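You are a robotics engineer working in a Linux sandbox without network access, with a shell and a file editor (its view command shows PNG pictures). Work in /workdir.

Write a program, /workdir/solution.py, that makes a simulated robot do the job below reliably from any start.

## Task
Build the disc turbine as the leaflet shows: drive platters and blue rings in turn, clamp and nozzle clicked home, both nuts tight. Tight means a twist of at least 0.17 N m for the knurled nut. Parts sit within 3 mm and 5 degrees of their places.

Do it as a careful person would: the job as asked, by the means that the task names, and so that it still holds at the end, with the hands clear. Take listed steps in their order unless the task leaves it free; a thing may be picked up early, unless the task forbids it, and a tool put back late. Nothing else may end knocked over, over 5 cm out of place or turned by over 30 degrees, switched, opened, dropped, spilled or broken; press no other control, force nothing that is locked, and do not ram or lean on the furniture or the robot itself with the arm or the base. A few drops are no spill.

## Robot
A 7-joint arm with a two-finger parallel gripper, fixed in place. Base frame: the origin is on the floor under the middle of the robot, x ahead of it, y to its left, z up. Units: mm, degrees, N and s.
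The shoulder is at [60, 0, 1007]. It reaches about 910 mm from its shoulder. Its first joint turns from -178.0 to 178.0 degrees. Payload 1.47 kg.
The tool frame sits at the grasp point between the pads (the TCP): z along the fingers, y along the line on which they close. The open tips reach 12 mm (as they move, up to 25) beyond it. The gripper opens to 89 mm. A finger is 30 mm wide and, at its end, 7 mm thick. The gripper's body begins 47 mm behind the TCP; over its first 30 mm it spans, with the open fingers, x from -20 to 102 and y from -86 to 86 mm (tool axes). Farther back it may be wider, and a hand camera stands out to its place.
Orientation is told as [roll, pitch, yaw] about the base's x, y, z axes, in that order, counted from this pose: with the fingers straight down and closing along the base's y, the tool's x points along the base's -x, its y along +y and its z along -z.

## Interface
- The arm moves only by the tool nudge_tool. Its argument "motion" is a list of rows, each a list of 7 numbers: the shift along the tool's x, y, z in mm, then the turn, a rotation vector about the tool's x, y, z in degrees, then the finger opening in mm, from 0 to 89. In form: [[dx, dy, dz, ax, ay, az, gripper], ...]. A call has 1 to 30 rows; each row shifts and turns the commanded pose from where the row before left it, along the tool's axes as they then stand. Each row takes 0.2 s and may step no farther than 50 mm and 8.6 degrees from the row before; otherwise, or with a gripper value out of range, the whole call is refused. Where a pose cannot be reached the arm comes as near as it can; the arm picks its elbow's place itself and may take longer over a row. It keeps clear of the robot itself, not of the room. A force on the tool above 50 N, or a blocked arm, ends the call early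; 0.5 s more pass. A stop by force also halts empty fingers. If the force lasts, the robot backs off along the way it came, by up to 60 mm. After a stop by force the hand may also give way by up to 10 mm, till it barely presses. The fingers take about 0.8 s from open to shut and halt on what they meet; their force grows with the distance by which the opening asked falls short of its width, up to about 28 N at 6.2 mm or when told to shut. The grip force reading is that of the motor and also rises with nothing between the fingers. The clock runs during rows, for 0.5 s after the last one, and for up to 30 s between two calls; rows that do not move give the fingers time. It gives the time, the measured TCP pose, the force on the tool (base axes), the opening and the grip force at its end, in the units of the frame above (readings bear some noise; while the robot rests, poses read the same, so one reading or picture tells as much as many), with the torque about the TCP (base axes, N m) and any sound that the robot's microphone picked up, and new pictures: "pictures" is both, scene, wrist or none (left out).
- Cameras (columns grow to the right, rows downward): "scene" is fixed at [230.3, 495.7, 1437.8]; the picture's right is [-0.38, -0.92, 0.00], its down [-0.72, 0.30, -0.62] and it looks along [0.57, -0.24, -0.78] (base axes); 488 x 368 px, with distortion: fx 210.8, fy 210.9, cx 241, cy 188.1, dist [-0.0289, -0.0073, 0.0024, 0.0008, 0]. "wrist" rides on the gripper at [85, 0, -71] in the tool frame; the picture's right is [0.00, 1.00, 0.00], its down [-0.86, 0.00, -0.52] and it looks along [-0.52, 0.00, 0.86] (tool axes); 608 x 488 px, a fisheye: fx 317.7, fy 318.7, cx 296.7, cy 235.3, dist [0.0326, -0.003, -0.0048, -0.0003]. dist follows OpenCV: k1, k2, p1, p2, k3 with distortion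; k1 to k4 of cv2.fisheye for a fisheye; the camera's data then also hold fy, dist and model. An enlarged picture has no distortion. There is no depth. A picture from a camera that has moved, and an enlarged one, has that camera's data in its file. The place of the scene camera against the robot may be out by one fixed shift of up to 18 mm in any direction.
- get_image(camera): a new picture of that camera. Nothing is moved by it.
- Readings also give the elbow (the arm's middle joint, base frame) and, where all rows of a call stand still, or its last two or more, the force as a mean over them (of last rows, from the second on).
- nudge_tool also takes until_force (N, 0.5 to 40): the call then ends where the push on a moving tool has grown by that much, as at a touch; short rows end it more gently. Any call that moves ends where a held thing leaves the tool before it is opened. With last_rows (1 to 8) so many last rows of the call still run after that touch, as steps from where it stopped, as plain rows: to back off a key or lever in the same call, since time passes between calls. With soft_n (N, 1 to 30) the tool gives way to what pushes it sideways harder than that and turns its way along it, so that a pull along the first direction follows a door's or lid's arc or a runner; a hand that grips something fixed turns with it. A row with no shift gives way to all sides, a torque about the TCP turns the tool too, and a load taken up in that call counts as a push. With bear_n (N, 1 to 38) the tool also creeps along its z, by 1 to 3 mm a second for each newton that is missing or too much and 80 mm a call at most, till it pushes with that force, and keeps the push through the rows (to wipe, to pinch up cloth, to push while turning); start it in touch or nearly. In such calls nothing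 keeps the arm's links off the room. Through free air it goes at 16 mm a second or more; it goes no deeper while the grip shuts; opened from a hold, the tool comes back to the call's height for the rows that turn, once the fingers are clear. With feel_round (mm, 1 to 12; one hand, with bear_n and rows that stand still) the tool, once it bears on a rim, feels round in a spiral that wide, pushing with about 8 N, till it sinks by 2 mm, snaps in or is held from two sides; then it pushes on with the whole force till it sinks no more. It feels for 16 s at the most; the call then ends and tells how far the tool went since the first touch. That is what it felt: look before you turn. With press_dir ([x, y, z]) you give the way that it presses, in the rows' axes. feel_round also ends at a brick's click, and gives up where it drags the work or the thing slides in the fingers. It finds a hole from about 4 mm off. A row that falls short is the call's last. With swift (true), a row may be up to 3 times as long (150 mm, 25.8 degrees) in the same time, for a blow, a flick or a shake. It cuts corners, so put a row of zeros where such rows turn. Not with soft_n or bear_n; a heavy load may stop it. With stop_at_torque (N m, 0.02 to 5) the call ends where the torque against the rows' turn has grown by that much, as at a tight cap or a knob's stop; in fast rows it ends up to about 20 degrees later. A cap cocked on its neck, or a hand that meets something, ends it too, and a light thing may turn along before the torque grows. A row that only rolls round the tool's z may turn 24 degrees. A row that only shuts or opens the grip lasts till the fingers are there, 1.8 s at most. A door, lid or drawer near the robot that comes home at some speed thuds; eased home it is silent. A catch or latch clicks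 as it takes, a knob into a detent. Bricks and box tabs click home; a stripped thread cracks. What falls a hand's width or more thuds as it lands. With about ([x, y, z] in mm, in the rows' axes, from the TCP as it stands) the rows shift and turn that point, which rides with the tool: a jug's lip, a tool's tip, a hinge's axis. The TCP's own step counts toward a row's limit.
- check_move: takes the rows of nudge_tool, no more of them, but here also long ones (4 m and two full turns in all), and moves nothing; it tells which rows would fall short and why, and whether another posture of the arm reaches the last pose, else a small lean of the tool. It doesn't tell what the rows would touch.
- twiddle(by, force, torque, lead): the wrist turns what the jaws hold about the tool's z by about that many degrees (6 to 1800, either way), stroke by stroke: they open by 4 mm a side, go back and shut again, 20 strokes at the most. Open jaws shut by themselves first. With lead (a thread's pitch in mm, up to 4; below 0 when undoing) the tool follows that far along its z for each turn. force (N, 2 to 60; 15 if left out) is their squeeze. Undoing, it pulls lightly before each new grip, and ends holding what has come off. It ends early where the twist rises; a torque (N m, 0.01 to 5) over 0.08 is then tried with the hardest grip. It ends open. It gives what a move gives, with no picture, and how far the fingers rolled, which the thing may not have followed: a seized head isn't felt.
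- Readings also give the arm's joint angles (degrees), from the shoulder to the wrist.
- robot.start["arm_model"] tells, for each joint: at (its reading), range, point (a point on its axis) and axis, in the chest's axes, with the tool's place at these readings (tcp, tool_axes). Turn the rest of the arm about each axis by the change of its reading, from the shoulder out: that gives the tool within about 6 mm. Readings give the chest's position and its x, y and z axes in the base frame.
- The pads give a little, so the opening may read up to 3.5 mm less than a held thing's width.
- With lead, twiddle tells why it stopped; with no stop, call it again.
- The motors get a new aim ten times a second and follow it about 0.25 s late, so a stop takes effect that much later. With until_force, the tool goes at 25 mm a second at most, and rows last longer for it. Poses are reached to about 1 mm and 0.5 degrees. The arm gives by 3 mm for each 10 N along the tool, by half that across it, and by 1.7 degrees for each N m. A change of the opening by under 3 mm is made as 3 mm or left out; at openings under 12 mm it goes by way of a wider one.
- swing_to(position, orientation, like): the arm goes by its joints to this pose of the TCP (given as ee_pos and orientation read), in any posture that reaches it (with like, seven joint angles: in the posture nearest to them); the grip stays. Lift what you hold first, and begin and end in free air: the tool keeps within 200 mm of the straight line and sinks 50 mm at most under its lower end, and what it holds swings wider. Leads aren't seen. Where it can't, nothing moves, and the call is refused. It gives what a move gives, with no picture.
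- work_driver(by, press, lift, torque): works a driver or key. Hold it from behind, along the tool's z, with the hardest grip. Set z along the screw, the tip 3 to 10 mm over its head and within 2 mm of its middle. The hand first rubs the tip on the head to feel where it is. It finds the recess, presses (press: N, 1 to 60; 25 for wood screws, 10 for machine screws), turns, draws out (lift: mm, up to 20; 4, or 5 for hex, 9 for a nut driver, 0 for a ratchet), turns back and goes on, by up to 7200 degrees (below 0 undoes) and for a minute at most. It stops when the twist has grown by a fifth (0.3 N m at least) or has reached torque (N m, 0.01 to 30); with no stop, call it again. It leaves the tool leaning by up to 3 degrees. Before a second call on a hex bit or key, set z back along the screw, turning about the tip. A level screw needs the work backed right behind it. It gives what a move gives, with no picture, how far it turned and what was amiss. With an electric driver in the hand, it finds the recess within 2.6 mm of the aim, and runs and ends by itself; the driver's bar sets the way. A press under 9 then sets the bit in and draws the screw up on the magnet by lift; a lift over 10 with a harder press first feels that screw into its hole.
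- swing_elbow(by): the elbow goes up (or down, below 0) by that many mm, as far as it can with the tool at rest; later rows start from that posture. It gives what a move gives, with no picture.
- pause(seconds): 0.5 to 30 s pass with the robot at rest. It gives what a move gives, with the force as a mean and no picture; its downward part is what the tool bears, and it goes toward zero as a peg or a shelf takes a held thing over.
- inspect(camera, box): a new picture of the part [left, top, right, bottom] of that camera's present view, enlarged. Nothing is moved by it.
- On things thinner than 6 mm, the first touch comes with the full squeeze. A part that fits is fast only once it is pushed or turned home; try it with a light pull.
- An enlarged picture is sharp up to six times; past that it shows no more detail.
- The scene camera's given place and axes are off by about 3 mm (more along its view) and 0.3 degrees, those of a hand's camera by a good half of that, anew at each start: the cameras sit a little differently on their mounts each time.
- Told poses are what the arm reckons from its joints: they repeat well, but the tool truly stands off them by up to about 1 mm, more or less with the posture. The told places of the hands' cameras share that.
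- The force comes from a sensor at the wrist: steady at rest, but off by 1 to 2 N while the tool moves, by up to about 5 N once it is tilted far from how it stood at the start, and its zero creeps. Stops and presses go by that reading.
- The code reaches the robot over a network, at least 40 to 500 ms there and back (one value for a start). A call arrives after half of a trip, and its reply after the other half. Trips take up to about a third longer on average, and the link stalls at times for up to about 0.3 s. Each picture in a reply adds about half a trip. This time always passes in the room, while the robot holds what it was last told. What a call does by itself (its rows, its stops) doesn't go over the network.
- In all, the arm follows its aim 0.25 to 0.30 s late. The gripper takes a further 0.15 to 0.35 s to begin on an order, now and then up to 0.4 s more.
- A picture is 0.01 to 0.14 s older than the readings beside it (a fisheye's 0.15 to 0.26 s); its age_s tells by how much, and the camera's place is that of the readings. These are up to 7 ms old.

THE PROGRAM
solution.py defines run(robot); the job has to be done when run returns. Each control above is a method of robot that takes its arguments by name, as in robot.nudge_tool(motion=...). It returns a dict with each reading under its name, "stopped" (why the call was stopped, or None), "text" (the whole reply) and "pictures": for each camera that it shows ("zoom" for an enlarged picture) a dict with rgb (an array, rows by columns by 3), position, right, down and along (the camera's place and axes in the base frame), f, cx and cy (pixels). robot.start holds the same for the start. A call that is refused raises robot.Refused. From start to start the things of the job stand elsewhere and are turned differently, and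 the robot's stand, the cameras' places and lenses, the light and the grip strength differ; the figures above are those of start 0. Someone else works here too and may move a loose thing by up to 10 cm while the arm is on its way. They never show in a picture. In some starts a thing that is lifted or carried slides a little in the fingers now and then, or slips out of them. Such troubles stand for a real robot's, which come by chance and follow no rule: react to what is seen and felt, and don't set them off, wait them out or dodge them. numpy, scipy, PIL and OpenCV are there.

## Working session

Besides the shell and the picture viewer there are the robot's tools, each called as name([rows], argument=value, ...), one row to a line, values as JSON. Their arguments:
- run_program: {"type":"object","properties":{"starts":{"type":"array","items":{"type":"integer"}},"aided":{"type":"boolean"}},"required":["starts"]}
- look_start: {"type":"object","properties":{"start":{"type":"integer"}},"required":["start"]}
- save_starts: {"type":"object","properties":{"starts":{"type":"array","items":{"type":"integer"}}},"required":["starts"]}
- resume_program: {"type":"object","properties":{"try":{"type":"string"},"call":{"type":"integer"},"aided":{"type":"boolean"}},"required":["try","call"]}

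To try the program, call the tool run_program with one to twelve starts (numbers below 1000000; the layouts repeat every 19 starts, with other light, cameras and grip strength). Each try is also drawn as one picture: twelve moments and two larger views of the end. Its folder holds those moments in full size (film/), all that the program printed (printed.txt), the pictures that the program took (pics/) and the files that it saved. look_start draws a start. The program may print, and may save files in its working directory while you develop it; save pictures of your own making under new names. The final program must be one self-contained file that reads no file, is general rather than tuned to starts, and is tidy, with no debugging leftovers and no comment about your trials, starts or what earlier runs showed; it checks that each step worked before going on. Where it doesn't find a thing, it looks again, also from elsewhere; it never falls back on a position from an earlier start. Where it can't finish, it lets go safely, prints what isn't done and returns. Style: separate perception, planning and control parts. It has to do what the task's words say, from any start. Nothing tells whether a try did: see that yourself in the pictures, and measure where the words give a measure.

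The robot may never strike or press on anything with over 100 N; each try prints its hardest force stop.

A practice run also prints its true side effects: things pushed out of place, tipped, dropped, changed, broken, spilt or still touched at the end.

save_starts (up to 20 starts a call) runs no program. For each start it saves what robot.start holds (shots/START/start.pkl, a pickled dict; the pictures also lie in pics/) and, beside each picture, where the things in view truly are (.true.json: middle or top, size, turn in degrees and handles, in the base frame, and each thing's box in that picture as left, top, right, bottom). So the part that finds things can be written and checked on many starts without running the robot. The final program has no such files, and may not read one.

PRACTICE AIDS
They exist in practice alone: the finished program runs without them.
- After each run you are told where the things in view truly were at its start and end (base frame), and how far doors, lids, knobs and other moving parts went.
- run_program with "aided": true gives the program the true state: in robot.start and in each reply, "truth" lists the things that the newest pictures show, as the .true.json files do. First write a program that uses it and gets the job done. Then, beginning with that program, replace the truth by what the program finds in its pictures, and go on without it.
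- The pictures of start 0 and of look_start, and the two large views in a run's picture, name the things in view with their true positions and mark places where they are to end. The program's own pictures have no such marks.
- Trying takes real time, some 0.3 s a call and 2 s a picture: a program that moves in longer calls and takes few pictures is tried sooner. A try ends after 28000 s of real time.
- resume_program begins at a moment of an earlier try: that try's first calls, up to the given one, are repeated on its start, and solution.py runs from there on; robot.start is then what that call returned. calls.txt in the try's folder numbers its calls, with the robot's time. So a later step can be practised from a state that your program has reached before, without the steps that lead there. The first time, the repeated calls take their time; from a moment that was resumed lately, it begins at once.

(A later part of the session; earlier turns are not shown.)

```bash
cd /workdir && cat src/g_plan.py src/c_parts.py; cat dev/e10.py dev/e12.py
```

```text
# ======================================================================================
# Planning
# ======================================================================================

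TRAVEL_HEIGHT = BENCH_HEIGHT + 140  # of the TCP; any held part then passes over the studs
LEANS = np.arange(-30, 61, 5)
AWKWARD = 45.0  # cost from which a pose of the hand is too close to something, or to a limit of the arm


@dataclass(frozen=True)
class Step:
    """One part of the leaflet; its seat is told in the frame of the part that takes it."""
    name: str
    kind: Kind
    onto: Kind
    seat: tuple
    entry: float            # height of the part's underside at which it meets its pin or socket
    fastening: str = ""
    landing: float = 0.0    # how far short of its seat it rests until it is fastened

    @property
    def depth(self):
        return self.entry - self.seat[2]


def assembly_steps():
    """The steps of the leaflet, in their order."""
    steps, stack = [Step("hub", HUB, BASE, (0, 0, COLLAR_TOP), SPINDLE_TOP)], FLANGE_TOP
    for layer in range(PLATTER.count + RING.count):
        kind = RING if layer % 2 else PLATTER
        steps.append(Step(f"{kind.name} {layer // 2 + 1}", kind, HUB, (0, 0, stack), HUB_SHOULDER))
        stack += kind.shape.height + 0.05
    rim = PLATE_TOP + CASING_TOP
    return steps + [
        Step("clamp", CLAMP, HUB, (0, 0, stack + 0.5), HUB_TOP - 3.4, "press", 2.0),
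        Step("casing", CASING, BASE, (0, 0, PLATE_TOP), STUD_TOP),
        Step("nozzle", NOZZLE, CASING, (0, INLET_Y, INLET_TOP - SPIGOT_LENGTH), INLET_TOP, "plug", 5.0),
        Step("cover", COVER, BASE, (0, 0, rim), STUD_TOP),
        Step("nut 1", NUT, BASE, (-STUD_X, 0, rim + COVER_THICKNESS), STUD_TOP, "thread", 6.0),
        Step("nut 2", NUT, BASE, (STUD_X, 0, rim + COVER_THICKNESS), STUD_TOP, "thread", 6.0)]


class Layout:
    """What stands where."""

    def __init__(self):
        self.bench, self.bench_map, self.base = BENCH_HEIGHT, None, None
        self.loose, self.fitted = [], []  # fitted parts are told in the frame of the turbine's base
        self.homes = np.zeros((0, 3))     # where the parts stood at first
        self.holders = []                 # points on the boards that hold the platters and the rings

    def things(self):
        fitted = [Thing(thing.kind, self.base.pose @ thing.pose, 1.0) for thing in self.fitted]
        return [self.base, *fitted, *self.loose]

    def obstacles(self):
        return cKDTree(np.vstack(self.holders + [carry(thing.pose, thing.kind.shape.skin) for thing in self.things()]))

    def seat_of(self, step):
        frame = next((thing.pose for thing in self.fitted if thing.kind is step.onto), np.eye(4))
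        return self.base.pose @ upright(*frame[:3, 3], yaw_of(frame)) @ make_pose(step.seat)

    def add_fitted(self, thing):
        self.fitted.append(Thing(thing.kind, inverse(self.base.pose) @ thing.pose))

    def floor_under(self, thing):
        """Height of what a part lies on; the pegs on which platters and rings wait leave room below them."""
        lowest = thing.points[:, 2].min()
        return self.bench if thing.kind.rest and abs(lowest - self.bench - thing.kind.rest) < 1.8 else lowest


def hand_axes(yaw, lean=0.0):
    """Fingers down, leaning about the line on which they close; a positive lean lifts the camera."""
    return turn((0, 0, yaw)) @ FINGERS_DOWN @ turn((0, lean, 0))


def closing_along(line):
    """The axes of the most upright hand whose fingers close along a line."""
    down = unit(line * line[2] - UP)
    return np.column_stack([np.cross(line, down), line, down])


def hand_yaw(tool):
    return float(np.degrees(np.arctan2(-tool[0, 1], tool[1, 1])))


def slant_of(hold):
    """The lean of the hand at which a part with this pose in the tool frame is upright."""
    return float(np.degrees(np.arctan2(hold[0, 2], -hold[2, 2])))


def over(tool):
    return raised(tool, TRAVEL_HEIGHT - tool[2, 3])


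def eased(count):
    """Shares of a way at which its steps end, for a gentle start and stop."""
    speed = np.minimum(np.minimum(np.arange(1, count + 1), np.arange(count, 0, -1)), 3)
    return np.cumsum(speed) / speed.sum()


def straight(start, goal, stride, gentle=False):
    """Poses on a straight line, up to its end."""
    gap = inverse(start) @ goal
    count = int(max(np.linalg.norm(gap[:3, 3]) / stride, np.linalg.norm(turn_vector(gap[:3, :3])) / 8.0)) + 1
    shares = eased(count + 2) if gentle else np.arange(1, count + 1) / count
    return [between(start, goal, share) for share in shares]


class Workspace:
    """Where the hand can go. Its side is its turn from having the camera towards the shoulder."""

    def __init__(self, start):
        points, axes = (np.array(start["arm_model"][key], float) for key in ("point", "axis"))
        self.shoulder = np.array(start["chest position"]) + points[1] @ np.array(start["chest axes"])
        self.upper_arm, self.forearm = np.linalg.norm(points[[3, 5]] - points[[1, 3]], axis=1)
        self.crank = np.radians(angle_between(points[5] - points[3], axes[4]))
        hand = np.array(start["arm_model"]["tcp"]) - points[5]
        self.hand_length, self.wrist_offset = hand @ axes[6], np.linalg.norm(np.cross(hand, axes[6]))

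    def polar(self, pose):
        x, y = pose[:2, 3] - self.shoulder[:2]
        return float(np.degrees(np.arctan2(y, x))), float(np.hypot(x, y))

    def side_of(self, tool):
        return (self.polar(tool)[0] - hand_yaw(tool)) % 360

    def pose_at(self, azimuth, radius, height, side, lean=0.0):
        position = self.shoulder * LEVEL + radius * heading(azimuth) + UP * height
        return make_pose(position, hand_axes(azimuth - side, lean))

    def posture(self, tool):
        """By how many mm the arm, elbow up, could stretch further, and the angles of its three wrist joints."""
        fingers, forearm = tool[:3, 2], heading(self.polar(tool)[0]) - 0.5 * UP
        for _ in range(3):
            offset = self.wrist_offset * unit(forearm - fingers * (forearm @ fingers))
            wrist = tool[:3, 3] - self.hand_length * fingers - offset - self.shoulder
            distance, outwards = np.linalg.norm(wrist), unit(wrist * LEVEL)
            cosine = (self.forearm ** 2 + distance ** 2 - self.upper_arm ** 2) / (2 * self.forearm * distance)
            pitch = np.arcsin(wrist[2] / distance) - np.arccos(min(cosine, 1)) - self.crank
            forearm = np.cos(pitch) * outwards + np.sin(pitch) * UP
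        hinge = np.cross(forearm, fingers)
        return (self.upper_arm + self.forearm - distance, angle_about(forearm, np.cross(UP, outwards), hinge),
                angle_between(forearm, fingers), angle_about(fingers, hinge, -tool[:3, 1]))

    def arc(self, start, goal, stride):
        """Poses on an arc round the shoulder, on which the wrist does not run into its end stop."""
        def values(tool):
            lean = turn_vector(hand_axes(hand_yaw(tool)).T @ tool[:3, :3])
            return np.array([*self.polar(tool), tool[2, 3], self.side_of(tool), *lean])

        first, last = values(start), values(goal)
        change = last - first
        length = np.linalg.norm([np.radians(change[0]) * max(first[1], last[1]), *change[1:3]])
        angle = abs(change[0] - change[3]) + np.linalg.norm(change[4:])
        shares = eased(int(max(length / stride, angle / 8.0)) + 3)
        return [self.pose_at(*row[:4]) @ make_pose(axes=turn(row[4:])) for row in first + np.outer(shares, change)]

    def route(self, start, goal, stride):
        """The way to a pose; a hand that leans or reaches far is drawn in and set upright for it."""
        def righted(tool):
            azimuth, radius = self.polar(tool)
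            return self.pose_at(azimuth, min(radius, 640), tool[2, 3], np.clip(self.side_of(tool), 30, 330))

        turning = np.linalg.norm(turn_vector(start[:3, :3].T @ goal[:3, :3])) > 30 or flat_distance(start, goal) > 60
        strained = [tool for tool in (start, goal) if lean_of(tool) > 22 or self.polar(tool)[1] > 680]
        stops = [start, *map(righted, strained if turning else []), goal]
        return [pose for a, b in zip(stops, stops[1:]) for pose in self.arc(a, b, stride)]


def mirrored(x, y, z):
    """A grid of points on both sides of the hand."""
    half = grid_of(x, y, z)[:, :3]
    return np.vstack([half, half * (1, -1, 1)])


@lru_cache(maxsize=None)
def hand_outline(opening):
    """Points on the outside of the fingers, and on the gripper, its camera and the wrist, in the tool frame."""
    tip = tip_reach(opening)
    fingers = mirrored(around(15, 5), opening / 2 + np.array([0, 4.5, 9]), tip - np.arange(5, 49, 6))
    links = mirrored(around(18, 6), opening / 2 + np.arange(0, 43, 6), [tip - 52, tip - 65])
    body = mirrored(np.arange(-20, 21, 8), np.arange(0, 50, 8), [-47])
    camera = mirrored(np.arange(24, 105, 8), np.arange(0, 25, 8), [-48, -75])
    back = mirrored([-26], np.arange(0, 50, 8), [-58, -69])
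    wrist = mirrored([-42, 42], np.arange(0, 41, 8), np.arange(-240, -70, 10))
    return fingers, np.vstack([links, body, camera, back, wrist])


def opening_for(kind):
    return min(kind.width + 12, WIDEST_OPENING)


@dataclass
class Grasp:
    tool: np.ndarray   # where the hand takes the part
    opening: float     # with which it gets there
    hazard: float      # the part of the cost that is for getting at the part and holding it
    cost: float


def resemblance(tool, other):
    """From 0 to 1: how alike two poses of the hand are, whichever way round its fingers stand."""
    return np.abs(np.diag(tool[:3, :3].T @ other[:3, :3])).prod() ** 8 * (flat_distance(tool, other) < 25)


class Planner:
    """Chooses how the hand stands when it looks at a part, takes it, fits it or puts it down."""
    PAD = grid_of(around(14, 1), 0, np.arange(0.5, 20, 0.25))[:, :3]  # across a finger, and back from its tip

    def __init__(self, space, layout):
        self.space, self.layout = space, layout
        self.failed = []   # poses in which the hand has tried in vain to take the present part
        self.blocked = []  # poses on the way to which it met something when it put a part down

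    def rating(self, opening):
        """A function that tells how awkward a pose of the hand is among the things as they now stand."""
        tree, bench_map = self.layout.obstacles(), self.layout.bench_map

        def crowding(tool):
            fingers, body = (carry(tool, points) for points in hand_outline(round(opening)))
            gaps = np.array([tree.query(points, distance_upper_bound=20)[0].min() - margin
                             for points, margin in ((np.vstack([fingers, fingers + 25 * UP]), 0), (body, 4))])
            heights, overhang = body[:, 2] - self.layout.bench, bench_map.overhang(body)
            return (np.sum(100 * ramp(gaps, 4, 0) + 4 * ramp(gaps, 14, 4))
                    + 100 * ramp(heights.min(), 12, 4) + 25 * (bench_map.clutter(body) * ramp(heights, 52, 30)).max()
                    + 100 * ramp(overhang - np.maximum(0.5 * heights - 20, 0), 0, 20).max() + 0.1 * overhang.max())

        def strain(tool):
            spare, twist, bend, roll = np.array([self.space.posture(pose) for pose in (tool, over(tool))]).T
            play, near = 180 - np.abs(roll).max(), self.space.polar(tool)[1] < 400
            wound = abs(roll[0] + 180 - self.space.side_of(tool)) > 120
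            return (100 * ramp(spare.min(), 8, -10) + 6 * ramp(spare.min(), 20, 8)
                    + 100 * (ramp(play, 29, 10) + wound) + ((play - (90 if near else 60)) / 70) ** 2
                    + lean_of(tool) * (0.25 + 2 * ramp(bend.min(), 25, 12) + 2 * ramp(np.abs(twist).max(), 95, 120)))

        return lambda tool: crowding(tool) + strain(tool)

    def viewpoints(self, point, far_side=False):
        """Two poses from which the camera sees a point from left and right, on its near or its far side."""
        (azimuth, radius), cost = self.space.polar(make_pose(point)), self.rating(WIDEST_OPENING)
        return [min((self.space.pose_at(azimuth, reach, TRAVEL_HEIGHT + 20, side) for reach in range(280, 661, 20)),
                    key=lambda tool: cost(tool) + 0.1 * abs(self.space.polar(tool)[1] - radius))
                for side in ((115, 245) if far_side else (65, 295))]

    def closing_lines(self, thing):
        """Directions, square to a part's axis and nearly level, in which the fingers may close on it."""
        axis = thing.pose[:3, 2]
        if thing.kind.grip_yaws and (thing.kind is not NOZZLE or tilt_of(thing.pose) < 30):
            return [thing.pose[:3, :3] @ heading(yaw + 90) for yaw in thing.kind.grip_yaws]
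        level = unit(np.cross(axis + 1e-6 * heading(self.space.polar(thing.pose)[0]), UP))
        lines = [turn(axis * angle) @ level for angle in np.arange(0, 360, 7.5)]
        return [line for line in lines if abs(line[2]) < 0.3]

    def bite(self, thing, axes, lowest, edge):
        """The pose in which the pads cover a part's waist best, and by what area; edge +-1 takes it with their side."""
        kind, axis = thing.kind, thing.pose[:3, 2]
        corners = np.stack([(self.PAD * (-1, 0, 1) + (x, 0, 0)) @ axes.T for x in (-16, 16)])
        allowed = thing.waist[2] + corners[..., 2] - abs(axes[2, 1]) * (kind.width / 2 + 7) >= lowest
        allowed &= edge * self.PAD[:, 0] >= 10 * abs(edge)
        allowed &= self.PAD[:, 2] >= min(0.4 * (thing.waist[2] - lowest), 2.5)  # or the tips ride up over it
        if axes[:, 2] @ axis < -0.2:
            allowed &= corners @ axis >= (kind.tips - kind.waist if tilt_of(thing.pose) < 55 else -17)
        area = (16 - np.abs(self.PAD[:, 0])) * self.PAD[:, 2] * allowed.all(0)
        across, _, back = self.PAD[area.argmax()]
        return make_pose(thing.waist - axes @ (across, 0, tip_reach(kind.width) - back), axes), area.max()

    def grasps(self, thing, floor):
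        """Ways to take a part, the best first. A thin part that lies flat is pinched with the fingers' corners."""
        top, wide, tree = thing.points[:, 2].max(), opening_for(thing.kind), self.layout.obstacles()
        width = thing.kind.width
        shut_tips = mirrored(around(15, 3), width / 2 + np.array([4.5, 8]), tip_reach(width) - 1.5)

        def options(opening, leans, edges):
            rating, fingers = self.rating(opening), hand_outline(round(opening))[0]
            for line, lean, edge in product(self.closing_lines(thing), leans, edges):
                axes = closing_along(line) @ turn((0, lean, 0))
                tool, area = self.bite(thing, axes, min(floor + 0.7, top - 3.5), edge)
                slant = slant_of(inverse(tool) @ thing.pose)
                left_over = abs(slant - np.clip(slant, LEANS[0], LEANS[-1]))
                access = (rating(tool) + 5 * self.layout.bench_map.clutter(carry(tool, fingers)).mean()
                          + 60 * ramp(tree.query(carry(tool, shut_tips))[0].min(), 2.4, 1.2)
                          + (wide - opening) * (0.5 + 8 * abs(line[2])))
< truncated lines 284-286 >
...ft_over + 30 * ramp(left_over, 0, thing.kind.steady)
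                yield Grasp(tool, opening, access + risk, access + risk + righting)

        found = list(options(wide, [0], [0]))
        if tilt_of(thing.pose) > 3 or min(grasp.cost for grasp in found) > 14:
            found += options(wide, LEANS[LEANS != 0], [0])
        if min(grasp.cost for grasp in found) > AWKWARD or self.failed:
            found += options(thing.kind.width + 6, LEANS, (-1, 0, 1))
        return sorted(found, key=lambda grasp: grasp.cost)

    def grasp_by_ends(self, thing):
        """The grasp on the top of a toppled casing's end faces; across, its ears make it too wide."""
        opening, height = opening_for(thing.kind), CASING.width / 2 - 14 + tip_reach(thing.kind.width)
        tools = [make_pose(thing.waist, closing_along(way * thing.pose[:3, 2])) @ make_pose((0, 0, -height))
                 for way in (-1, 1)]
        return Grasp(min(tools, key=self.rating(opening)), opening, 0.0, 0.0)

    def give(self, kind, tool):
        """Under a push the arm gives outwards; this is the cost of pads that do not face that way."""
        return 6 * np.cos(np.radians(self.space.side_of(tool))) ** 2 if kind is NOZZLE else 0.0

    def upright_grasp(self, thing):
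        """The grasp by which a part on its seat is pushed or screwed home."""
        return min(self.grasps(thing, self.layout.bench),
                   key=lambda grasp: grasp.cost + 5 * lean_of(grasp.tool) + self.give(thing.kind, grasp.tool))

    def fitting(self, kind, hold, seat, side, cost=None):
        """The best of the turns that a held part may have on its seat, as a pose, and its cost."""
        cost = cost or self.rating(opening_for(kind))

        def total(yaw):
            tool = seat @ upright(0, 0, 0, yaw) @ inverse(hold)
            extra = self.give(kind, tool) + 20 * bool(kind.period and yaw % min(kind.period, 180))
            if kind is CASING:  # its inlet has to stay within easy reach
                extra += 10 * ramp(self.space.polar(tool @ hold @ upright(0, INLET_Y, 0))[1], 620, 700)
            return cost(tool) + abs(self.space.side_of(tool) - side) / 100 + extra

        least, yaw = min((total(yaw), yaw) for yaw in range(0, 360, 180 if kind.large else 10))
        return upright(0, 0, 0, yaw), least

    def best_grasp(self, thing, seat, side):
        """The grasp that suits both the place where a part lies and its seat."""
        if thing.kind is TOPPLED_CASING:
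            return self.grasp_by_ends(thing)
        cost = self.rating(opening_for(thing.kind))

        def total(grasp):
            grasp_side = self.space.side_of(grasp.tool)
            hold = inverse(grasp.tool) @ thing.pose
            hidden = 2 * abs(hold[0, 0]) if thing.kind is COVER else 1.5 * hold[0, 1] if thing.kind is CASING else 0
            return (grasp.cost + hidden + abs(grasp_side - side) / 100
                    + min(self.fitting(thing.kind, hold, seat, grasp_side, cost)[1], 2 * AWKWARD))

        return min(self.grasps(thing, self.layout.floor_under(thing))[:24], key=total)

    def dragging(self, thing):
        """The pose in which shut fingers bear on a hemmed-in part, and the shift that takes it into the open."""
        tree, cost, skin = self.layout.obstacles(), self.rating(0), carry(thing.pose, thing.kind.shape.skin)

        def room(shift):
            gaps = [min(tree.query(skin + share * shift + 3 * UP)[0].min() / share, 25) for share in (0.2, 0.5, 1)]
            return sum(gaps) - 40 * self.layout.bench_map.clutter(skin + 1.5 * shift).mean()

        way, options = max((40 * heading(angle) for angle in range(0, 360, 15)), key=room), []
        for point, side in product([skin.mean(0), *skin[::1 + len(skin) // 30]], range(30, 331, 15)):
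            tool = self.space.pose_at(*self.space.polar(make_pose(point)), tip_reach(0), side)
            under = skin[(np.abs(carry(inverse(tool), skin)[:, :2]) < (14, 6)).all(1)]
            if len(under):
                options.append(raised(tool, under[:, 2].max()))
        return min(options, key=lambda tool: cost(tool) + cost(shifted(tool, way / 2))
                   + flat_distance(tool, make_pose(skin.mean(0) + way / 8))), way

    def resting_place(self, kind, hold, start):
        """The pose of the hand that puts a held part on bare bench, as nearly upright as can be."""
        homes, cost = self.layout.homes, self.rating(opening_for(kind))
        spots = np.vstack([(share * homes[:, None] + (1 - share) * homes).reshape(-1, 3) for share in (0.1, 0.3, 0.45)])
        radius = np.linalg.norm((spots - self.space.shoulder)[:, :2], axis=1)
        gaps = [np.linalg.norm((spots - thing.waist)[:, :2], axis=1) - thing.kind.shape.radius
                for thing in self.layout.things()]
        gaps += [np.linalg.norm(spots[:, :2] - tool[:2, 3], axis=1) - 30 for tool in self.blocked]
        merit = np.min([self.layout.bench_map.elbow_room(spots), *gaps], 0) - 0.2 * np.abs(radius - 500)
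        lean = (-55 * hold[1, 2], 0, 0) if kind is TOPPLED_CASING else (0, np.clip(slant_of(hold), *LEANS[[0, -1]]), 0)
        outline = np.vstack([carry(hold, kind.shape.points), [(x, 0, tip_reach(kind.width)) for x in (-15, 15)]])
        options = []
        for spot, side in product(spots[np.argsort(-merit)[:30:3]], range(30, 331, 15)):
            axes = self.space.pose_at(*self.space.polar(make_pose(spot)), 0, side)[:3, :3] @ turn(lean)
            height = self.layout.bench - (outline @ axes[2]).min()
            options.append(make_pose((spot - axes @ hold[:3, 3]) * LEVEL + UP * height, axes))
        return min(options, key=lambda tool: cost(tool) + flat_distance(tool, start) / 200)

    def pressing(self, point, opening, side):
        """The upright pose of the hand in which its finger tips rest on a point."""
        cost, place = self.rating(opening), self.space.polar(make_pose(point))
        tools = [self.space.pose_at(*place, point[2] + tip_reach(opening), other) for other in range(30, 331, 15)]
        return min(tools, key=lambda tool: cost(tool) + abs(self.space.side_of(tool) - side) / 100)

    def stroke(self, tool, back, forth):
        """The longest run of turns about the hand's axis, within the limits, that keeps it clear."""
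        cost, runs = self.rating(opening_for(NUT)), [[]]
        angles = np.arange(back, forth + 1, 5.0)
        costs = [cost(tool @ upright(0, 0, 0, angle)) for angle in angles]
        for angle, value in zip(angles, costs):
            if value < min(costs) + 15:
                runs[-1].append(angle)
            else:
                runs.append([])
        best = max(runs, key=lambda run: len(run) + 100 * any(abs(angle) <= 5 for angle in run))
        return best[0], best[-1]


BENCH_HEIGHT = 740.0  # nominal; measured by touch before any part is picked up
PLATE_TOP, COLLAR_TOP, SPINDLE_TOP, STUD_TOP = 15.3, 18.8, 52.5, 78.3
STUD_X, INLET_Y = 52.0, -51.0
FLANGE_TOP, HUB_SHOULDER, HUB_TOP = 4.0, 31.5, 37.5
CASING_TOP, INLET_TOP, SPIGOT_LENGTH, COVER_THICKNESS = 44.7, 45.1, 8.5, 6.0
THREAD_PITCH = 1.0
WIDEST_OPENING = 89.0


def ears(radius, web, height):
    return [solid for side in (-1, 1) for solid in (
        Tube(radius, 0, height, 3.6, at=(side * STUD_X, 0)),
        block(42 * side - 4, 42 * side + 4, -web, web, 0, height))]


@dataclass(frozen=True, eq=False)
class Kind:
    """What is known of one sort of part."""
    name: str
    count: int
    shape: Shape
    colour: str               # of the round face by which it is spotted
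    face: tuple               # middle of that face
    face_radii: tuple
    width: float = 0.0        # between the fingers
    waist: float = 0.0        # height over its underside at which it is gripped
    tips: float = 0.0         # height down to which the finger tips may reach
    period: float = 0.0       # turn after which it looks the same; 0 if it is round
    grip_yaws: tuple = ()     # turns of the hand against the part; any if there are none
    ground: str = "bench"     # colour round its face
    rest: float = 0.0         # height over the bench at which it waits
    likeness: float = 0.45    # score from which an enlarged picture is taken to show it
    steady: float = 45.0      # tilt from which it still drops back onto its underside
    flanks: tuple = ()        # headings in its own frame that may point down when a large part lies on its side

    @property
    def large(self):
        return self.shape.radius > 50

    @property
    def reversible(self):
        return len(self.shape.solids) == 1


BASE = Kind("base", 1, Shape(
    [block(-79.9, 79.9, -54.95, 54.95, 3.8, 13.7), Tube(10.6, PLATE_TOP, COLLAR_TOP),
     Tube(2.97, COLLAR_TOP, SPINDLE_TOP, chamfer=1.0),
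     *(Tube(2.97, PLATE_TOP, STUD_TOP, at=(x, 0), chamfer=1.0) for x in (-STUD_X, STUD_X))], spacing=1.5),
    "brass", (0, 0, COLLAR_TOP), (0, 10.6), period=180, ground="grey", likeness=0.3)
HUB = Kind("hub", 1, Shape(
    [Tube(16.95, 0, FLANGE_TOP, 3.3), Tube(12.1, FLANGE_TOP, HUB_SHOULDER, 3.3, chamfer=1.8),
     Tube(7.0, HUB_SHOULDER, HUB_TOP, 3.3, chamfer=1.2)]),
    "steel", (0, 0, 6), (0, 16), width=24.2, waist=29.0, tips=10.0, steady=26)
PLATTER = Kind("platter", 5, Shape([Tube(32.47, 0, 1.55, 12.52)]),
               "grey", (0, 0, 1.5), (12.5, 32.5), width=65.0, waist=0.8, tips=-4.3, ground="wood", rest=21.0)
RING = Kind("ring", 4, Shape([Tube(16.97, 0, 4.0, 13.0)]),
            "blue", (0, 0, 3.5), (13, 17), width=34.0, waist=2.0, tips=-1.2, ground="wood", rest=18.0)
CLAMP = Kind("clamp", 1, Shape([Tube(16.46, 0, 3.4, 13.0), Tube(16.46, 3.4, 9.0, 7.35)]),
             "red", (0, 0, 7), (7.3, 16.5), width=33.0, waist=5.0, tips=1.4)
CASING = Kind("casing", 1, Shape(
    [block(-8.9, 8.9, -58.9, -39.3, 0, 38.8), Tube(8.0, 38.8, INLET_TOP, 5.9, at=(0, INLET_Y))],
    clear=[Tube(39.95, 0, CASING_TOP, 35.0), *ears(9.0, 6.0, CASING_TOP)], spacing=2.0),
    "brass", (0, INLET_Y + 1, 30), (0, 10), width=80.0, waist=33.0, tips=22.0,
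    period=360, grip_yaws=(45, 135, 225, 315), likeness=0.27, flanks=(53, 127, 223, 270, 317))
TOPPLED_CASING = replace(CASING, width=CASING_TOP, waist=CASING_TOP / 2, likeness=0.24)  # gripped by its end faces
NOZZLE = Kind("nozzle", 1, Shape(
    [Tube(4.5, 0, SPIGOT_LENGTH), hexagon(14.0, SPIGOT_LENGTH, 17.5, 0.9), Tube(3.3, 17.5, 19.6),
     *(Tube(4.2, z, z + 4, 2.15, chamfer=0.85, rise=3.65) for z in (19.5, 23.5, 27.5))], spacing=0.7),
    "brass", (0, 0, 17), (0, 7.5), width=14.0, waist=16.0, tips=9.8,
    period=60, grip_yaws=tuple(range(0, 360, 60)), likeness=0.33, steady=6)
COVER = Kind("cover", 1, Shape(
    [Tube(39.95, 0, COVER_THICKNESS, 9.9), Tube(15.0, COVER_THICKNESS, 22.0, 9.9),
     *ears(9.95, 7.0, COVER_THICKNESS)], spacing=1.5),
    "dark", (0, 0, 6), (0, 40), width=30.0, waist=17.0, tips=8.5, period=180, likeness=0.4)
NUT = Kind("nut", 2, Shape(
    [Tube(6.95, 0, 1.0, 4.1), Tube(6.95, 1.0, 10.0, 3.35), Tube(11.68, 10.0, 21.0, 3.35)], spacing=0.8),
    "brass", (0, 0, 18), (0, 11.7), width=23.4, waist=15.5, tips=10.0, likeness=0.41, steady=11)
KINDS = (BASE, CASING, COVER, PLATTER, RING, CLAMP, HUB, NUT, NOZZLE)


@dataclass(eq=False)
class Thing:
    """One part in one pose; the score tells how well the pictures bear that out."""
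    kind: Kind
    pose: np.ndarray
    score: float = 0.0

    @property
    def face(self):
        return carry(self.pose, self.kind.face)

    @property
    def waist(self):
        return carry(self.pose, (0, 0, self.kind.waist))

    @property
    def points(self):
        return carry(self.pose, self.kind.shape.points)

    @property
    def seen(self):
        return self.score >= self.kind.likeness

    def overlaps(self, other):
        inside = other.kind.shape.contains(carry(inverse(other.pose) @ self.pose, self.kind.shape.skin))
        return inside.mean() > 0.2 or self.is_same(other)

    def is_same(self, other):
        return self.kind is other.kind and np.linalg.norm(self.waist - other.waist) < 3


def holder_points(things):
    """Points on the wooden board with pegs on which some platters or rings wait."""
    kind, places = things[0].kind, np.array([thing.pose[:3, 3] for thing in things])
    middle, size, yaw = cv2.minAreaRect(np.float32(places[:, :2]))
    pose, (x, y) = upright(*middle, places[0, 2] - kind.rest, yaw), np.array(size) / 2 + kind.shape.radius + 7
    pegs = [Tube(radius, 9, kind.rest + height, at=place[:2])
            for place in carry(inverse(pose), places) for radius, height in ((16, 0), (12, 4))]
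    return carry(pose, Shape([block(-x, x, -y, y, 0, 9), *pegs]).skin)


def tip_reach(opening):
    """How far the finger tips stand out beyond the TCP: the fingers swing on 55 mm links."""
    return float(np.sqrt(55.0 ** 2 - (35.5 - (WIDEST_OPENING - opening) / 2) ** 2) - 29.7)


@lru_cache(maxsize=None)
def hand_shape(opening):
    """Fingers, links and body of the gripper in the tool frame."""
    tip, solids = tip_reach(opening), [block(-40, 40, -62, 62, -130, -50)]
    for side in (-1, 1):
        for half, inner, outer, back, front in ((16, 0, 10, 48, -0.7), (18, 0, 24, 62, 48), (22, -8, 46, 90, 60)):
            span = sorted(side * (opening / 2 - 0.5 + y) for y in (inner, outer))
            solids.append(block(-half, half, *span, tip - back, tip - front))
    return Shape(solids, spacing=5.0)




_full = run
def run(robot):
    global ARCS, ATTEMPTS
    import os
    s = int(os.environ.get('S9') or os.getcwd().split('start')[-1]); rng = np.random.default_rng(s)
    ARCS, ATTEMPTS = ARCS[:1], 3
    b = Builder(robot)
    b.scout.survey()
    st = {q.name: q for q in b.steps}
    b.steps = [st['casing']]; b.complete(st['casing'])
    if s % 2: ENTRY_SHIFTS[0] = 1.2 * heading(rng.uniform(0, 360))
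    print('shift:', ENTRY_SHIFTS[0])
    b.steps = [st['nozzle']]; b.complete(st['nozzle'])


_full = run
def run(robot):
    global ARCS, ATTEMPTS
    import os
    s = int(os.environ.get('S9') or os.getcwd().split('start')[-1]); rng = np.random.default_rng(s)
    ARCS, ATTEMPTS = ARCS[:2], 8
    b = Builder(robot); a = b.arm
    names = ['hub', 'platter 1', 'ring 1', 'platter 2', 'clamp'] if s % 3 == 0 else ['casing', 'nozzle', 'cover']
    b.scout.survey()
    state = {'n': None}; follow = a.follow
    def dropping(poses, openings=None, **o):
        if state['n'] and b.held and len(poses) > 3:
            state['n'] = None
            k = min(int(rng.integers(6, 9)), len(poses) - 1)
            follow(poses[:k + 2], ([a.opening] * (k - 1) + [opening_for(b.held.kind)] * 3)[:len(poses)], **o)
            a.call(robot.pause, seconds=2); b.eyes.whole()
            return 'dropped for the test'
        return follow(poses, openings, **o)
    a.follow = dropping
    for st in [q for q in b.steps if q.name in names]:
        state['n'] = True; b.steps = [st]
        try: b.complete(st)
        except Defeat as e:
            print('defeat:', e)
            if st.kind in (HUB, CASING): break
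            b.withdraw()
```

```bash
cd /workdir && for s in 20 25 26 28; do echo == $s; grep -E "^[a-z]+( [0-9])?: |stray|truth air nozzle|grasps" runs/029_start$s/printed.txt | cut -c1-200 | tail -n +6| head -50; done; cat src/h_arm.py
```

```text
== 20
   grasps 6 cost 0.7 lean 0 side 287 0.1s
nozzle: dropped for the test
   stray nozzle near [459. 293. 841.] score 0.58 mid [458.7  292.79 755.59] tilt 0 52s
   grasps 348 cost 0.8 lean 0 side 48 0.5s
   grasps 348 cost 0.8 lean 0 side 48 0.7s
       truth air nozzle [547, 401, 862, 0] y-131.0
       truth air nozzle [548, 401, 807, 1] y-131.0
   grasps 912 cost 15.8 lean 15 side 157 7.2s
cover: dropped for the test
   stray cover near [794. 195. 841.] score 0.69 mid [794.07 195.21 749.79] tilt 0 145s
   grasps 3648 cost 16.1 lean 15 side 157 11.5s
== 25
   grasps 6 cost 2.3 lean 0 side 48 0.0s
       truth air nozzle [424, 569, 747, 90] y-21.0
nozzle: dropped for the test
   stray nozzle near [432. 544. 841.] score 0.47 mid [424.78 569.3  746.77] tilt 90 174s
   grasps 760 cost 110.7 lean 16 side 169 5.6s
   grasps 760 cost 104.0 lean 15 side 169 2.7s
       truth air nozzle [426, 568, 858, 90] y-22.0
       truth air nozzle [561, 230, 868, 30] y-8.0
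       truth air nozzle [552, 242, 747, 90] y18.0
   stray nozzle near [560. 231. 756.] score 0.48 mid [552.84 242.09 747.2 ] tilt 90 105s
   grasps 760 cost 60.7 lean 60 side 280 3.9s
   grasps 760 cost 60.3 lean 60 side 280 3.8s
       truth air nozzle [448, 428, 868, 0] y10.0
       truth air nozzle [448, 427, 807, 3] y9.0
   grasps 48 cost 5.4 lean 0 side 60 0.1s
cover: dropped for the test
   stray cover near [659. 244. 864.] score 0.71 mid [661.08 245.04 750.55] tilt 0 38s
   grasps 2784 cost 5.6 lean 0 side 38 2.7s
== 26
   grasps 6 cost 0.9 lean 0 side 307 0.0s
       truth air nozzle [608, 64, 747, 90] y-94.0
nozzle: dropped for the test
   stray nozzle near [586.  80. 854.] score 0.41 mid [608.53  63.82 746.67] tilt 90 176s
   grasps 760 cost 80.8 lean 10 side 191 2.2s
   grasps 760 cost 80.4 lean 10 side 191 2.5s
       truth air nozzle [609, 64, 860, 90] y-94.0
       truth air nozzle [536, 152, 861, 25] y-55.0
       truth air nozzle [535, 171, 747, 90] y2.0
   stray nozzle near [536. 153. 756.] score 0.41 mid [535.98 170.4  746.46] tilt 90 106s
   grasps 760 cost 107.9 lean 18 side 107 8.6s
   grasps 760 cost 109.7 lean 16 side 106 7.0s
       truth air nozzle [535, 171, 857, 90] y2.0
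       truth air nozzle [551, 113, 880, 26] y-65.0
       truth air nozzle [536, 128, 747, 90] y-157.0
   stray nozzle near [550. 113. 768.] score 0.42 mid [536.59 127.66 746.36] tilt 91 39s
   grasps 760 cost 79.2 lean 10 side 83 1.4s
   grasps 760 cost 78.1 lean 10 side 83 3.3s
       truth air nozzle [536, 128, 860, 90] y-157.0
       truth air nozzle [537, 152, 862, 26] y-120.0
       truth air nozzle [536, 169, 747, 90] y-178.0
   stray nozzle near [537. 152. 756.] score 0.45 mid [536.95 169.08 746.7 ] tilt 90 47s
   grasps 760 cost 109.5 lean 16 side 106 1.6s
   grasps 760 cost 109.4 lean 16 side 106 1.6s
       truth air nozzle [535, 169, 857, 90] y-178.0
nozzle: it could not be stood up
   stray nozzle near [550. 113. 766.] score 0.42 mid [537.15 127.17 746.59] tilt 91 74s
   grasps 760 cost 78.7 lean 10 side 82 1.2s
   grasps 760 cost 77.8 lean 10 side 82 1.2s
   stray nozzle near [537. 153. 756.] score 0.46 mid [536.07 170.48 746.53] tilt 90 95s
   grasps 760 cost 110.2 lean 16 side 109 2.7s
   grasps 760 cost 110.4 lean 16 side 110 1.9s
       truth air nozzle [538, 128, 747, 90] y-160.0
   stray nozzle near [550. 114. 764.] score 0.46 mid [538.81 127.21 746.53] tilt 91 50s
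   grasps 760 cost 78.9 lean 10 side 86 1.5s
   grasps 760 cost 78.0 lean 10 side 86 1.5s
       truth air nozzle [538, 128, 860, 90] y-160.0
   stray nozzle near [537. 153. 755.] score 0.45 mid [536.05 169.49 746.91] tilt 90 63s
   grasps 760 cost 109.5 lean 16 side 107 1.9s
   grasps 760 cost 109.4 lean 16 side 107 2.3s
nozzle: it could not be stood up
   stray nozzle near [541. 157. 767.] score 0.44 mid [534.57 170.83 746.6 ] tilt 90 47s
   grasps 760 cost 163.8 lean 5 side 142 1.8s
   grasps 760 cost 171.9 lean 16 side 141 4.2s
       truth air nozzle [549, 114, 879, 26] y65.0
       truth air nozzle [542, 132, 747, 90] y11.0
   stray nozzle near [552. 115. 765.] score 0.49 mid [542.01 131.88 746.49] tilt 90 41s
   grasps 760 cost 79.2 lean 10 side 94 1.4s
   grasps 760 cost 78.7 lean 10 side 94 1.5s
       truth air nozzle [542, 133, 860, 90] y12.0
== 28
   grasps 6 cost 0.9 lean 0 side 66 0.1s
       truth air nozzle [441, 407, 747, 90] y-36.0
nozzle: dropped for the test
   stray nozzle near [438. 442. 860.] score 0.37 mid [440.95 406.58 746.49] tilt 90 178s
   grasps 760 cost 111.4 lean 12 side 173 3.8s
   grasps 760 cost 111.6 lean 12 side 173 3.5s
       truth air nozzle [533, 411, 747, 90] y-33.0
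nozzle: it is no longer where it was seen
   stray nozzle near [441. 406. 746.] score 0.00 mid [441.   405.92 762.04] tilt 0 67s
   stray nozzle near [536. 414. 745.] score 0.49 mid [533.56 411.05 746.61] tilt 90 59s
   grasps 760 cost 93.1 lean 12 side 344 3.1s
   grasps 760 cost 90.2 lean 18 side 344 2.1s
       truth air nozzle [532, 412, 857, 90] y-32.0
       truth air nozzle [561, 230, 880, 21] y-178.0
       truth air nozzle [568, 265, 747, 90] y-135.0
   stray nozzle near [579. 248. 767.] score 0.44 mid [568.67 265.09 746.32] tilt 90 82s
   grasps 760 cost 82.3 lean 10 side 73 2.5s
   grasps 760 cost 83.1 lean 10 side 72 1.1s
       truth air nozzle [569, 265, 859, 90] y-135.0
       truth air nozzle [561, 233, 870, 19] y-124.0
       truth air nozzle [567, 249, 747, 90] y28.0
   stray nozzle near [562. 229. 754.] score 0.42 mid [566.93 248.69 746.37] tilt 90 75s
   grasps 760 cost 76.8 lean 60 side 270 2.2s
   grasps 760 cost 76.7 lean 60 side 270 1.9s
       truth air nozzle [375, 378, 868, 0] y28.0
       truth air nozzle [375, 379, 807, 4] y26.0
   grasps 48 cost 10.9 lean 0 side 300 0.1s
cover: dropped for the test
   stray cover near [704. 286. 844.] score 0.70 mid [705.19 284.62 750.02] tilt 0 102s
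   grasps 2784 cost 10.9 lean 0 side 30 4.9s
# ======================================================================================
# Control
# ======================================================================================

class Setback(Exception):
    """Something did not go as planned, and may be tried again."""


class Defeat(Exception):
    """The job cannot be finished."""


class Arm:
    """Moves the hand and keeps its latest readings. Its aim is the pose that was last commanded."""

    def __init__(self, robot, space):
        self.robot, self.space, self.reply = robot, space, robot.start
        self.aim, self.opening, self.sounds = self.pose, WIDEST_OPENING, ""

    @property
    def pose(self):
        axes = Rotation.from_euler("xyz", self.reply["orientation"], degrees=True).as_matrix() @ FINGERS_DOWN
        return make_pose(self.reply["ee_pos"], axes)

    @property
    def side(self):
        return self.space.side_of(self.aim)

    @property
    def width(self):
        return float(np.clip(self.reply["width"], 0, WIDEST_OPENING))

    @property
    def force(self):
        return np.array(self.reply.get("mean force", self.reply["wrist_force"]), float)

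    @property
    def twist(self):
        """The torque that resists a clockwise turn of the upright hand."""
        return float(self.reply["ft_torque"][2])

    @property
    def joints(self):
        return self.reply["joint angles"]

    @property
    def clicked(self):
        """Whether a catch was heard to take, and not to let go again."""
        return self.sounds.rfind("snap") > self.sounds.rfind("pop")

    def holds(self, kind):
        return abs(self.width - kind.width) < 4 and "left the tool" not in str(self.reply["stopped"])

    def call(self, control, **arguments):
        try:
            self.reply = control(**arguments)
        except self.robot.Refused as refusal:
            raise Setback(refusal) from None
        self.sounds += f" {self.reply.get('heard', '')}"

    def follow(self, poses, openings=None, **options):
        """Runs through the poses; gives the reason for stopping early, or an empty text."""
        openings = openings or [self.opening] * len(poses)
        for first in range(0, len(poses), 30):
            way = [self.aim, *poses[first:first + 30]]
            steps = [inverse(a) @ b for a, b in zip(way, way[1:])]
            rows = [[*step[:3, 3], *turn_vector(step[:3, :3]), opening]
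                    for step, opening in zip(steps, openings[first:])]
            self.call(self.robot.nudge_tool, motion=np.round(rows, 5).tolist(), **options)
            self.aim, self.opening = way[-1], rows[-1][-1]
            reason = self.reply["stopped"] or next((key for key in self.reply if key.startswith("out of reach")), "")
            if reason:
                self.aim = nearest_on(way, self.pose) if "row's line" in reason else self.pose
                return reason
        return ""

    def run(self, poses, rest=2):
        """Runs through free air, and stands still for some rows so that pictures are sharp."""
        reason = self.follow(poses + poses[-1:] * rest)
        if reason:
            raise Setback(reason)
        self.aim = between(self.aim, self.pose, 0.2)

    def rise(self, rest=0):
        self.run(straight(self.aim, over(self.aim), 25, gentle=True), rest)

    def travel(self, goal, stride=45):
        self.run(self.space.route(self.aim, goal, stride))

    def probe(self, *legs, force=6.0):
        """Feels its way along straight legs, each given as its end and its stride; tells whether it touched."""
        poses = [self.aim]
        for goal, stride in legs:
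            poses += straight(poses[-1], goal, stride)
        reason = self.follow(poses[1:], until_force=force)
        if reason and "force" not in reason:
            raise Setback(reason)
        return bool(reason)

    def lower(self, goal, *legs, force=6.0):
        """Comes straight down towards a pose, by legs that end at heights over it; gives the height reached."""
        above = raised(goal, self.aim[2, 3] - goal[2, 3])
        legs = [(raised(goal, height), stride) for height, stride in legs if goal[2, 3] + height < above[2, 3]]
        self.probe((above, 4.9), *legs, force=force)
        return self.pose[2, 3] - goal[2, 3]

    def ease_off(self):
        """Takes the load off whatever the hand presses on."""
        if np.linalg.norm(self.aim[:3, 3] - self.pose[:3, 3]) > 1.5:
            self.follow(straight(self.aim, self.pose, 4.0))

    def wipe(self, shift):
        """Moves sideways while bearing down lightly."""
        self.follow(straight(self.aim, shifted(self.aim, shift), 3.0), bear_n=4.0, until_force=12.0)
        self.aim = self.pose

    def grip(self, opening):
        self.follow([self.aim], [float(opening)])

    def swing_to(self, goal):
        """Goes to an upright pose in free air, with the elbow up."""
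        orientation = Rotation.from_matrix(goal[:3, :3] @ FINGERS_DOWN).as_euler("xyz", degrees=True)
        like = [self.space.polar(goal)[0], 0, 0, 110, 0, 70, self.space.side_of(goal) - 180]
        self.call(self.robot.swing_to, position=goal[:3, 3].tolist(), orientation=orientation.tolist(), like=like)
        self.aim = self.pose

    def unwind(self, towards, limit=60.0):
        """Brings the elbow back up, facing a place, if the arm has twisted by more than the limit."""
        if max(abs(self.joints[2]), abs(self.joints[4]) - 1.5 * lean_of(self.aim)) >= limit or self.joints[5] < 0:
            azimuth, _ = self.space.polar(towards)
            home = self.space.pose_at(azimuth, 490, TRAVEL_HEIGHT + 100, np.clip(self.side, 90, 270))
            self.follow(self.space.route(self.aim, home, 40))
            self.swing_to(home)
```

```bash
cd /workdir && sed -n 278,296p src/g_plan.py; cat dev/lib.py | head -80; cat dev/wrap.py; cat dev/smoke.py | head -80
```

```text
                tool, area = self.bite(thing, axes, min(floor + 0.7, top - 3.5), edge)
                slant = slant_of(inverse(tool) @ thing.pose)
                left_over = abs(slant - np.clip(slant, LEANS[0], LEANS[-1]))
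                access = (rating(tool) + 5 * self.layout.bench_map.clutter(carry(tool, fingers)).mean()
                          + 60 * ramp(tree.query(carry(tool, shut_tips))[0].min(), 2.4, 1.2)
                          + (wide - opening) * (0.5 + 8 * abs(line[2])))
                risk = (60 / (area + 0.1) + 60 * (top - floor < 3) * ramp(abs(lean), 25, 10)
                        + 40 * sum(resemblance(tool, other) for other in self.failed))
                righting = 0.3 * abs(slant) + left_over + 30 * ramp(left_over, 0, thing.kind.steady)
                yield Grasp(tool, opening, access + risk, access + risk + righting)

        found = list(options(wide, [0], [0]))
        if tilt_of(thing.pose) > 3 or min(grasp.cost for grasp in found) > 14:
            found += options(wide, LEANS[LEANS != 0], [0])
        if min(grasp.cost for grasp in found) > AWKWARD or self.failed:
            found += options(thing.kind.width + 6, LEANS, (-1, 0, 1))
        return sorted(found, key=lambda grasp: grasp.cost)

    def grasp_by_ends(self, thing):
import sys,pickle,glob,time,os
for f in sorted(glob.glob('/workdir/src/[a-y]_*.py')): exec(compile(open(f).read(),f,'exec'))
from PIL import Image
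def rpy(p,o): return make_pose(p,Rotation.from_euler('xyz',o,degrees=True).as_matrix()@FINGERS_DOWN)
exec(open('/workdir/dev/draw.py').read())
np.set_printoptions(precision=2, suppress=True, linewidth=200)
def load_log(d):
    L=pickle.load(open(f'/workdir/runs/{d}/log.pkl','rb')); out=[]; last=None
    for n,k,r in L:
        if 'ee_pos' in r: last=r
        for c,p in r.get('pictures',{}).items():
            if c!='scene':
                p['rgb']=cv2.imdecode(p['rgb'],1); p['tool']=(last['ee_pos'],last['orientation']); p['width']=last['width']; p['truth']=r.get('truth') or []
        out.append((n,k,r))
    return out
def view_of(p,err=np.eye(4)): return View.of(p,err,[(hand_shape(round(p.get('width',89))),rpy(*p['tool']))])
def surveys():
    for f in sorted(glob.glob('/workdir/runs/007*/survey.pkl')): yield f.split('/')[-2],pickle.load(open(f,'rb'))
    for f in sorted(glob.glob('/workdir/runs/*/log.pkl')):
        d=f.split('/')[-2]; c=f'/workdir/runs/{d}/survey.pkl'
        if d<'009': continue
        if not os.path.exists(c):
            L=load_log(d); P=[r['pictures']['wrist'] for n,k,r in L[:21] if n=='get_image']
            pickle.dump(P if len(P)==9 and L[1][0]=='swing_to' else None,open(c,'wb'))
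        P=pickle.load(open(c,'rb'))
        if P: yield d,P


# ---------------- development wrapper ----------------
import pickle as _pk, time as _tm, re as _re, traceback as _tb
np.set_printoptions(precision=2, suppress=True, linewidth=200)
_LOG, _IMS = [], []
_STD = ('time_s','ee_pos','orientation','wrist_force','ft_torque','width','grip_force','joint angles','elbow','chest','joints allow')
_TR = {}
def _truth(r):
    out = []
    for t in r.get('truth') or []:
        if 'centre' not in t: continue
        p = np.array([*t['centre'], t.get('tilt', 0)], float); old = _TR.setdefault(t['name'], [])
        if not any(np.linalg.norm(q - p) < 1.5 for q in old):
            old.append(p)
            if len(_LOG) > 24: out.append(f"{t['name']} {p.astype(int).tolist()} y{t.get('yaw')}")
    if out: print('       truth', '; '.join(out))
class _Proxy:
    def __init__(s, r): s._r = r; s.start = r.start; s.Refused = r.Refused; _LOG.append(('start', {}, s._slim(r.start)))
    def _slim(s, r):
        r = dict(r); r['pictures'] = {k: {**p, 'rgb': cv2.imencode('.png', p['rgb'])[1]} for k, p in (r.get('pictures') or {}).items()}
        return r
    def __getattr__(s, name):
        f = getattr(s._r, name)
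        def call(**kw):
            _t = _tm.time(); r = f(**kw); _t = _tm.time() - _t; _LOG.append((name, kw, s._slim(r)))
            a = {k: (len(v) if k == 'motion' else np.round(v, 2).tolist() if not isinstance(v, str) else v) for k, v in kw.items()}
            extra = ' | '.join(l for l in r['text'].splitlines() if l.strip() and not l.startswith(_STD))
            if name in ('inspect', 'get_image'): print(f'#{len(_LOG)-1} r{_t:.0f} {name}'); _truth(r)
            elif 'ee_pos' not in r: print(f'#{len(_LOG)-1} {name} {a} {extra}')
            else: print(f"#{len(_LOG)-1} r{_t:.0f} {name} {a} t={r.get('time_s')} p={r['ee_pos']} o={r['orientation']} F={r['wrist_force']} T={r['ft_torque']} w={r['width']} g={r['grip_force']} J={np.rint(r['joint angles']).astype(int).tolist()} {extra}")
            return r
        return call
def _spy(name):
    f = getattr(Matcher, name)
    def g(self, guesses, *a, **k):
        pose, score = f(self, guesses, *a, **k)
        if len(self.views) == 1 and self.views[0].fisheye is None:
            nm = next((q.name for q in KINDS if q.shape is self.shape), '?')
            d = self.change_between(guesses[len(guesses)//2], pose)
            print(f'     fit {nm} score {score:.2f} at {pose[:3,3]} yaw {yaw_of(pose):.1f} tilt {tilt_of(pose):.1f} change {d}')
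            _IMS.append(cv2.resize(overlay(self.views[0], [(self.shape, pose)], 2, False, self.blockers, f'#{len(_LOG)-1} {nm} {score:.2f}'), (400, 400), interpolation=cv2.INTER_AREA))
        return pose, score
    setattr(Matcher, name, g)
_spy('best_fit')
_cal = calibrate_camera
def calibrate_camera(*a):
    e, b = _cal(*a); print('     mount', e[:3,3], turn_vector(e[:3,:3]), 'base', b.pose[:3,3], round(yaw_of(b.pose), 2), round(b.score, 2)); return e, b
def _after(obj, name, show):
    f = getattr(obj, name)
    def g(self, *a, **k):
        t = _tm.time(); r = f(self, *a, **k); show(self, a, r, _tm.time() - t); return r
    setattr(obj, name, g)
_complete = Builder.complete
def _c(self, step): print('==', step.name); return _complete(self, step)
Builder.complete = _c
_after(Arm, 'lower', lambda s, a, r, t: print('   lower', (s.pose[:3,3] - a[0][:3,3]).round(1)))
_after(Builder, 'sight_on_seat', lambda s, a, r, t: print('   error', r.pose[:3,3] - s.layout.seat_of(a[0])[:3,3], round(tilt_of(r.pose), 1)))
_after(Scout, 'take_stock', lambda s, a, r, t: print('   stock', ' '.join(f'{q.kind.name[:3]}{q.pose[:2,3].round().astype(int).tolist()}{q.score:.2f}' for q in s.layout.things())))
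_after(Planner, 'grasps', lambda s, a, r, t: print(f'   grasps {len(r)} cost {r[0].cost:.1f} lean {lean_of(r[0].tool):.0f} side {s.space.side_of(r[0].tool):.0f} {t:.1f}s'))
_after(Planner, 'dragging', lambda s, a, r, t: print('drag:', r[0][:3,3].round(), r[1].round()))
_stray, _STRAYS = find_stray, []
def find_stray(views, kind, point, span, heights, known):
    t = _tm.time(); r = _stray(views, kind, point, span, heights, known)
    print(f'   stray {kind.name} near {point.round()} score {r.score:.2f} mid {carry(r.pose, (0,0,kind.shape.height/2))} tilt {tilt_of(r.pose):.0f} {_tm.time()-t:.0f}s')
    _STRAYS.append(dict(call=len(_LOG)-1, views=[(cv2.imencode('.png', v.rgb)[1], v.focal, v.centre, v.camera, v.blockers[0][1]) for v in views], kind=kind.name, point=point, span=span, heights=heights, known=[(q.kind.name, q.pose, q.score) for q in known], truth=[t for e in _LOG[-4:] for t in e[2].get('truth') or []]))
    for v in views: _IMS.append(cv2.resize(overlay(v, [(kind.shape, r.pose)], 2, False, blockers_near(point, known), f'#{len(_LOG)-1} stray {kind.name} {r.score:.2f}'), (400, 400), interpolation=cv2.INTER_AREA))
    return r
_run = run
def run(robot):
    t0 = _tm.time()
    try: _run(_Proxy(robot))
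    except Exception: print(_tb.format_exc())
    finally:
        _pk.dump(_LOG, open('log.pkl', 'wb')); _pk.dump(_STRAYS, open('strays.pkl', 'wb'))
        for i in range(0, len(_IMS), 20): sheet(_IMS[i:i+20], f'fits{i//20}.jpg', 5, 400)
        print(" "*1990, "real", round(_tm.time()-t0), "calls", len(_LOG))
"""Runs solution.py against a crude stand-in: recorded pictures for the survey, then fits that always agree."""
import sys,pickle,os,numpy as np,cv2,runpy
d=sys.argv[1]; L=pickle.load(open(f'/workdir/runs/{d}/log.pkl','rb'))
for _,_,r in L:
    for p in r['pictures'].values(): p['rgb']=cv2.imdecode(p['rgb'],1)
os.makedirs('/tmp/smoke_start114',exist_ok=True); os.chdir('/tmp/smoke_start114')
G={'__name__':'__main__'}; exec(compile(open('/workdir/solution.py').read(),'solution.py','exec'),G); globals().update({k:v for k,v in G.items() if k[0]!='_'})
rng=np.random.default_rng(int(sys.argv[2]) if len(sys.argv)>2 else 0); P=float(sys.argv[3]) if len(sys.argv)>3 else 0
B=[]; init=Builder.__init__
def _i(s,r): init(s,r); B.append(s)
Builder.__init__=_i
class Fake:
    class Refused(Exception): pass
    def __init__(s):
        s.start=L[0][2]; s.w=89; s.set(s.start['ee_pos'],s.start['orientation'])
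        s.whole=[r for n,_,r in L if n=='get_image'][:9]; s.zoom=[r for n,_,r in L if n=='inspect'][:4]; s.i=s.j=0
    def set(s,p,o): s.T=make_pose(p,Rotation.from_euler('xyz',o,degrees=True).as_matrix()@FINGERS_DOWN)
    def reply(s,stopped=None,**k):
        return {**s.start,'pictures':{},'truth':[],'ee_pos':s.T[:3,3].round(1).tolist(),'orientation':Rotation.from_matrix(s.T[:3,:3]@FINGERS_DOWN).as_euler('xyz',degrees=True).round(1).tolist(),'width':s.w,'stopped':stopped,'text':'','joint angles':[0,0,0,110,0,70,B[0].arm.side-180],**k}
    def swing_to(s,position,orientation,like): s.set(position,orientation); return s.reply()
    def pause(s,seconds): return s.reply()
    def get_image(s,camera): s.i+=1; return s.whole[(s.i-1)%9]
    def inspect(s,camera,box): s.j+=1; return s.zoom[(s.j-1)%4]
    def nudge_tool(s,motion,until_force=None,stop_at_torque=None,bear_n=None):
        assert 1<=len(motion)<=30
        for r in motion:
            assert np.linalg.norm(r[:3])<=50 and (np.linalg.norm(r[3:6])<=8.6 or np.hypot(*r[3:5])<1e-3 and abs(r[5])<=24) and 0<=r[6]<=89,r
            s.T=s.T@make_pose(r[:3],turn(r[3:6])); s.w=max(r[6],B[0].steps[0].kind.width-.2) if B[0].steps else r[6]
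            if until_force and r[6]==14 and s.T[2,3]<740+15.3+tip_reach(14): return s.reply('force')
        if B[0].layout.bench_map and rng.random()<P: return s.reply('blocked')
        return s.reply('torque' if stop_at_torque else None,**({'heard':'snap'} if len(motion)==2 and not until_force else {}))
bf,ff=Matcher.best_fit,Matcher.free_fits
def _bf(s,g,*a,**k):
    if not B[0].layout.bench_map: return bf(s,g,*a,**k)
    return g[0] if len(a)>1 and a[1]==(1,1,3,2,2,3) else g[len(g)//2],(.8 if rng.random()>P else .1)
Matcher.best_fit=_bf; _sc=Matcher.score; Matcher.score=lambda s,p: .8 if B[0].layout.bench_map else _sc(s,p)
Matcher.free_fits=lambda s,a,regions,cell:[(make_pose(regions[0].mean(0)*LEVEL+UP*775,a[rng.integers(len(a))] if rng.random()<.4 else None),.8 if rng.random()<.8 else .1)]
run(Fake())
```

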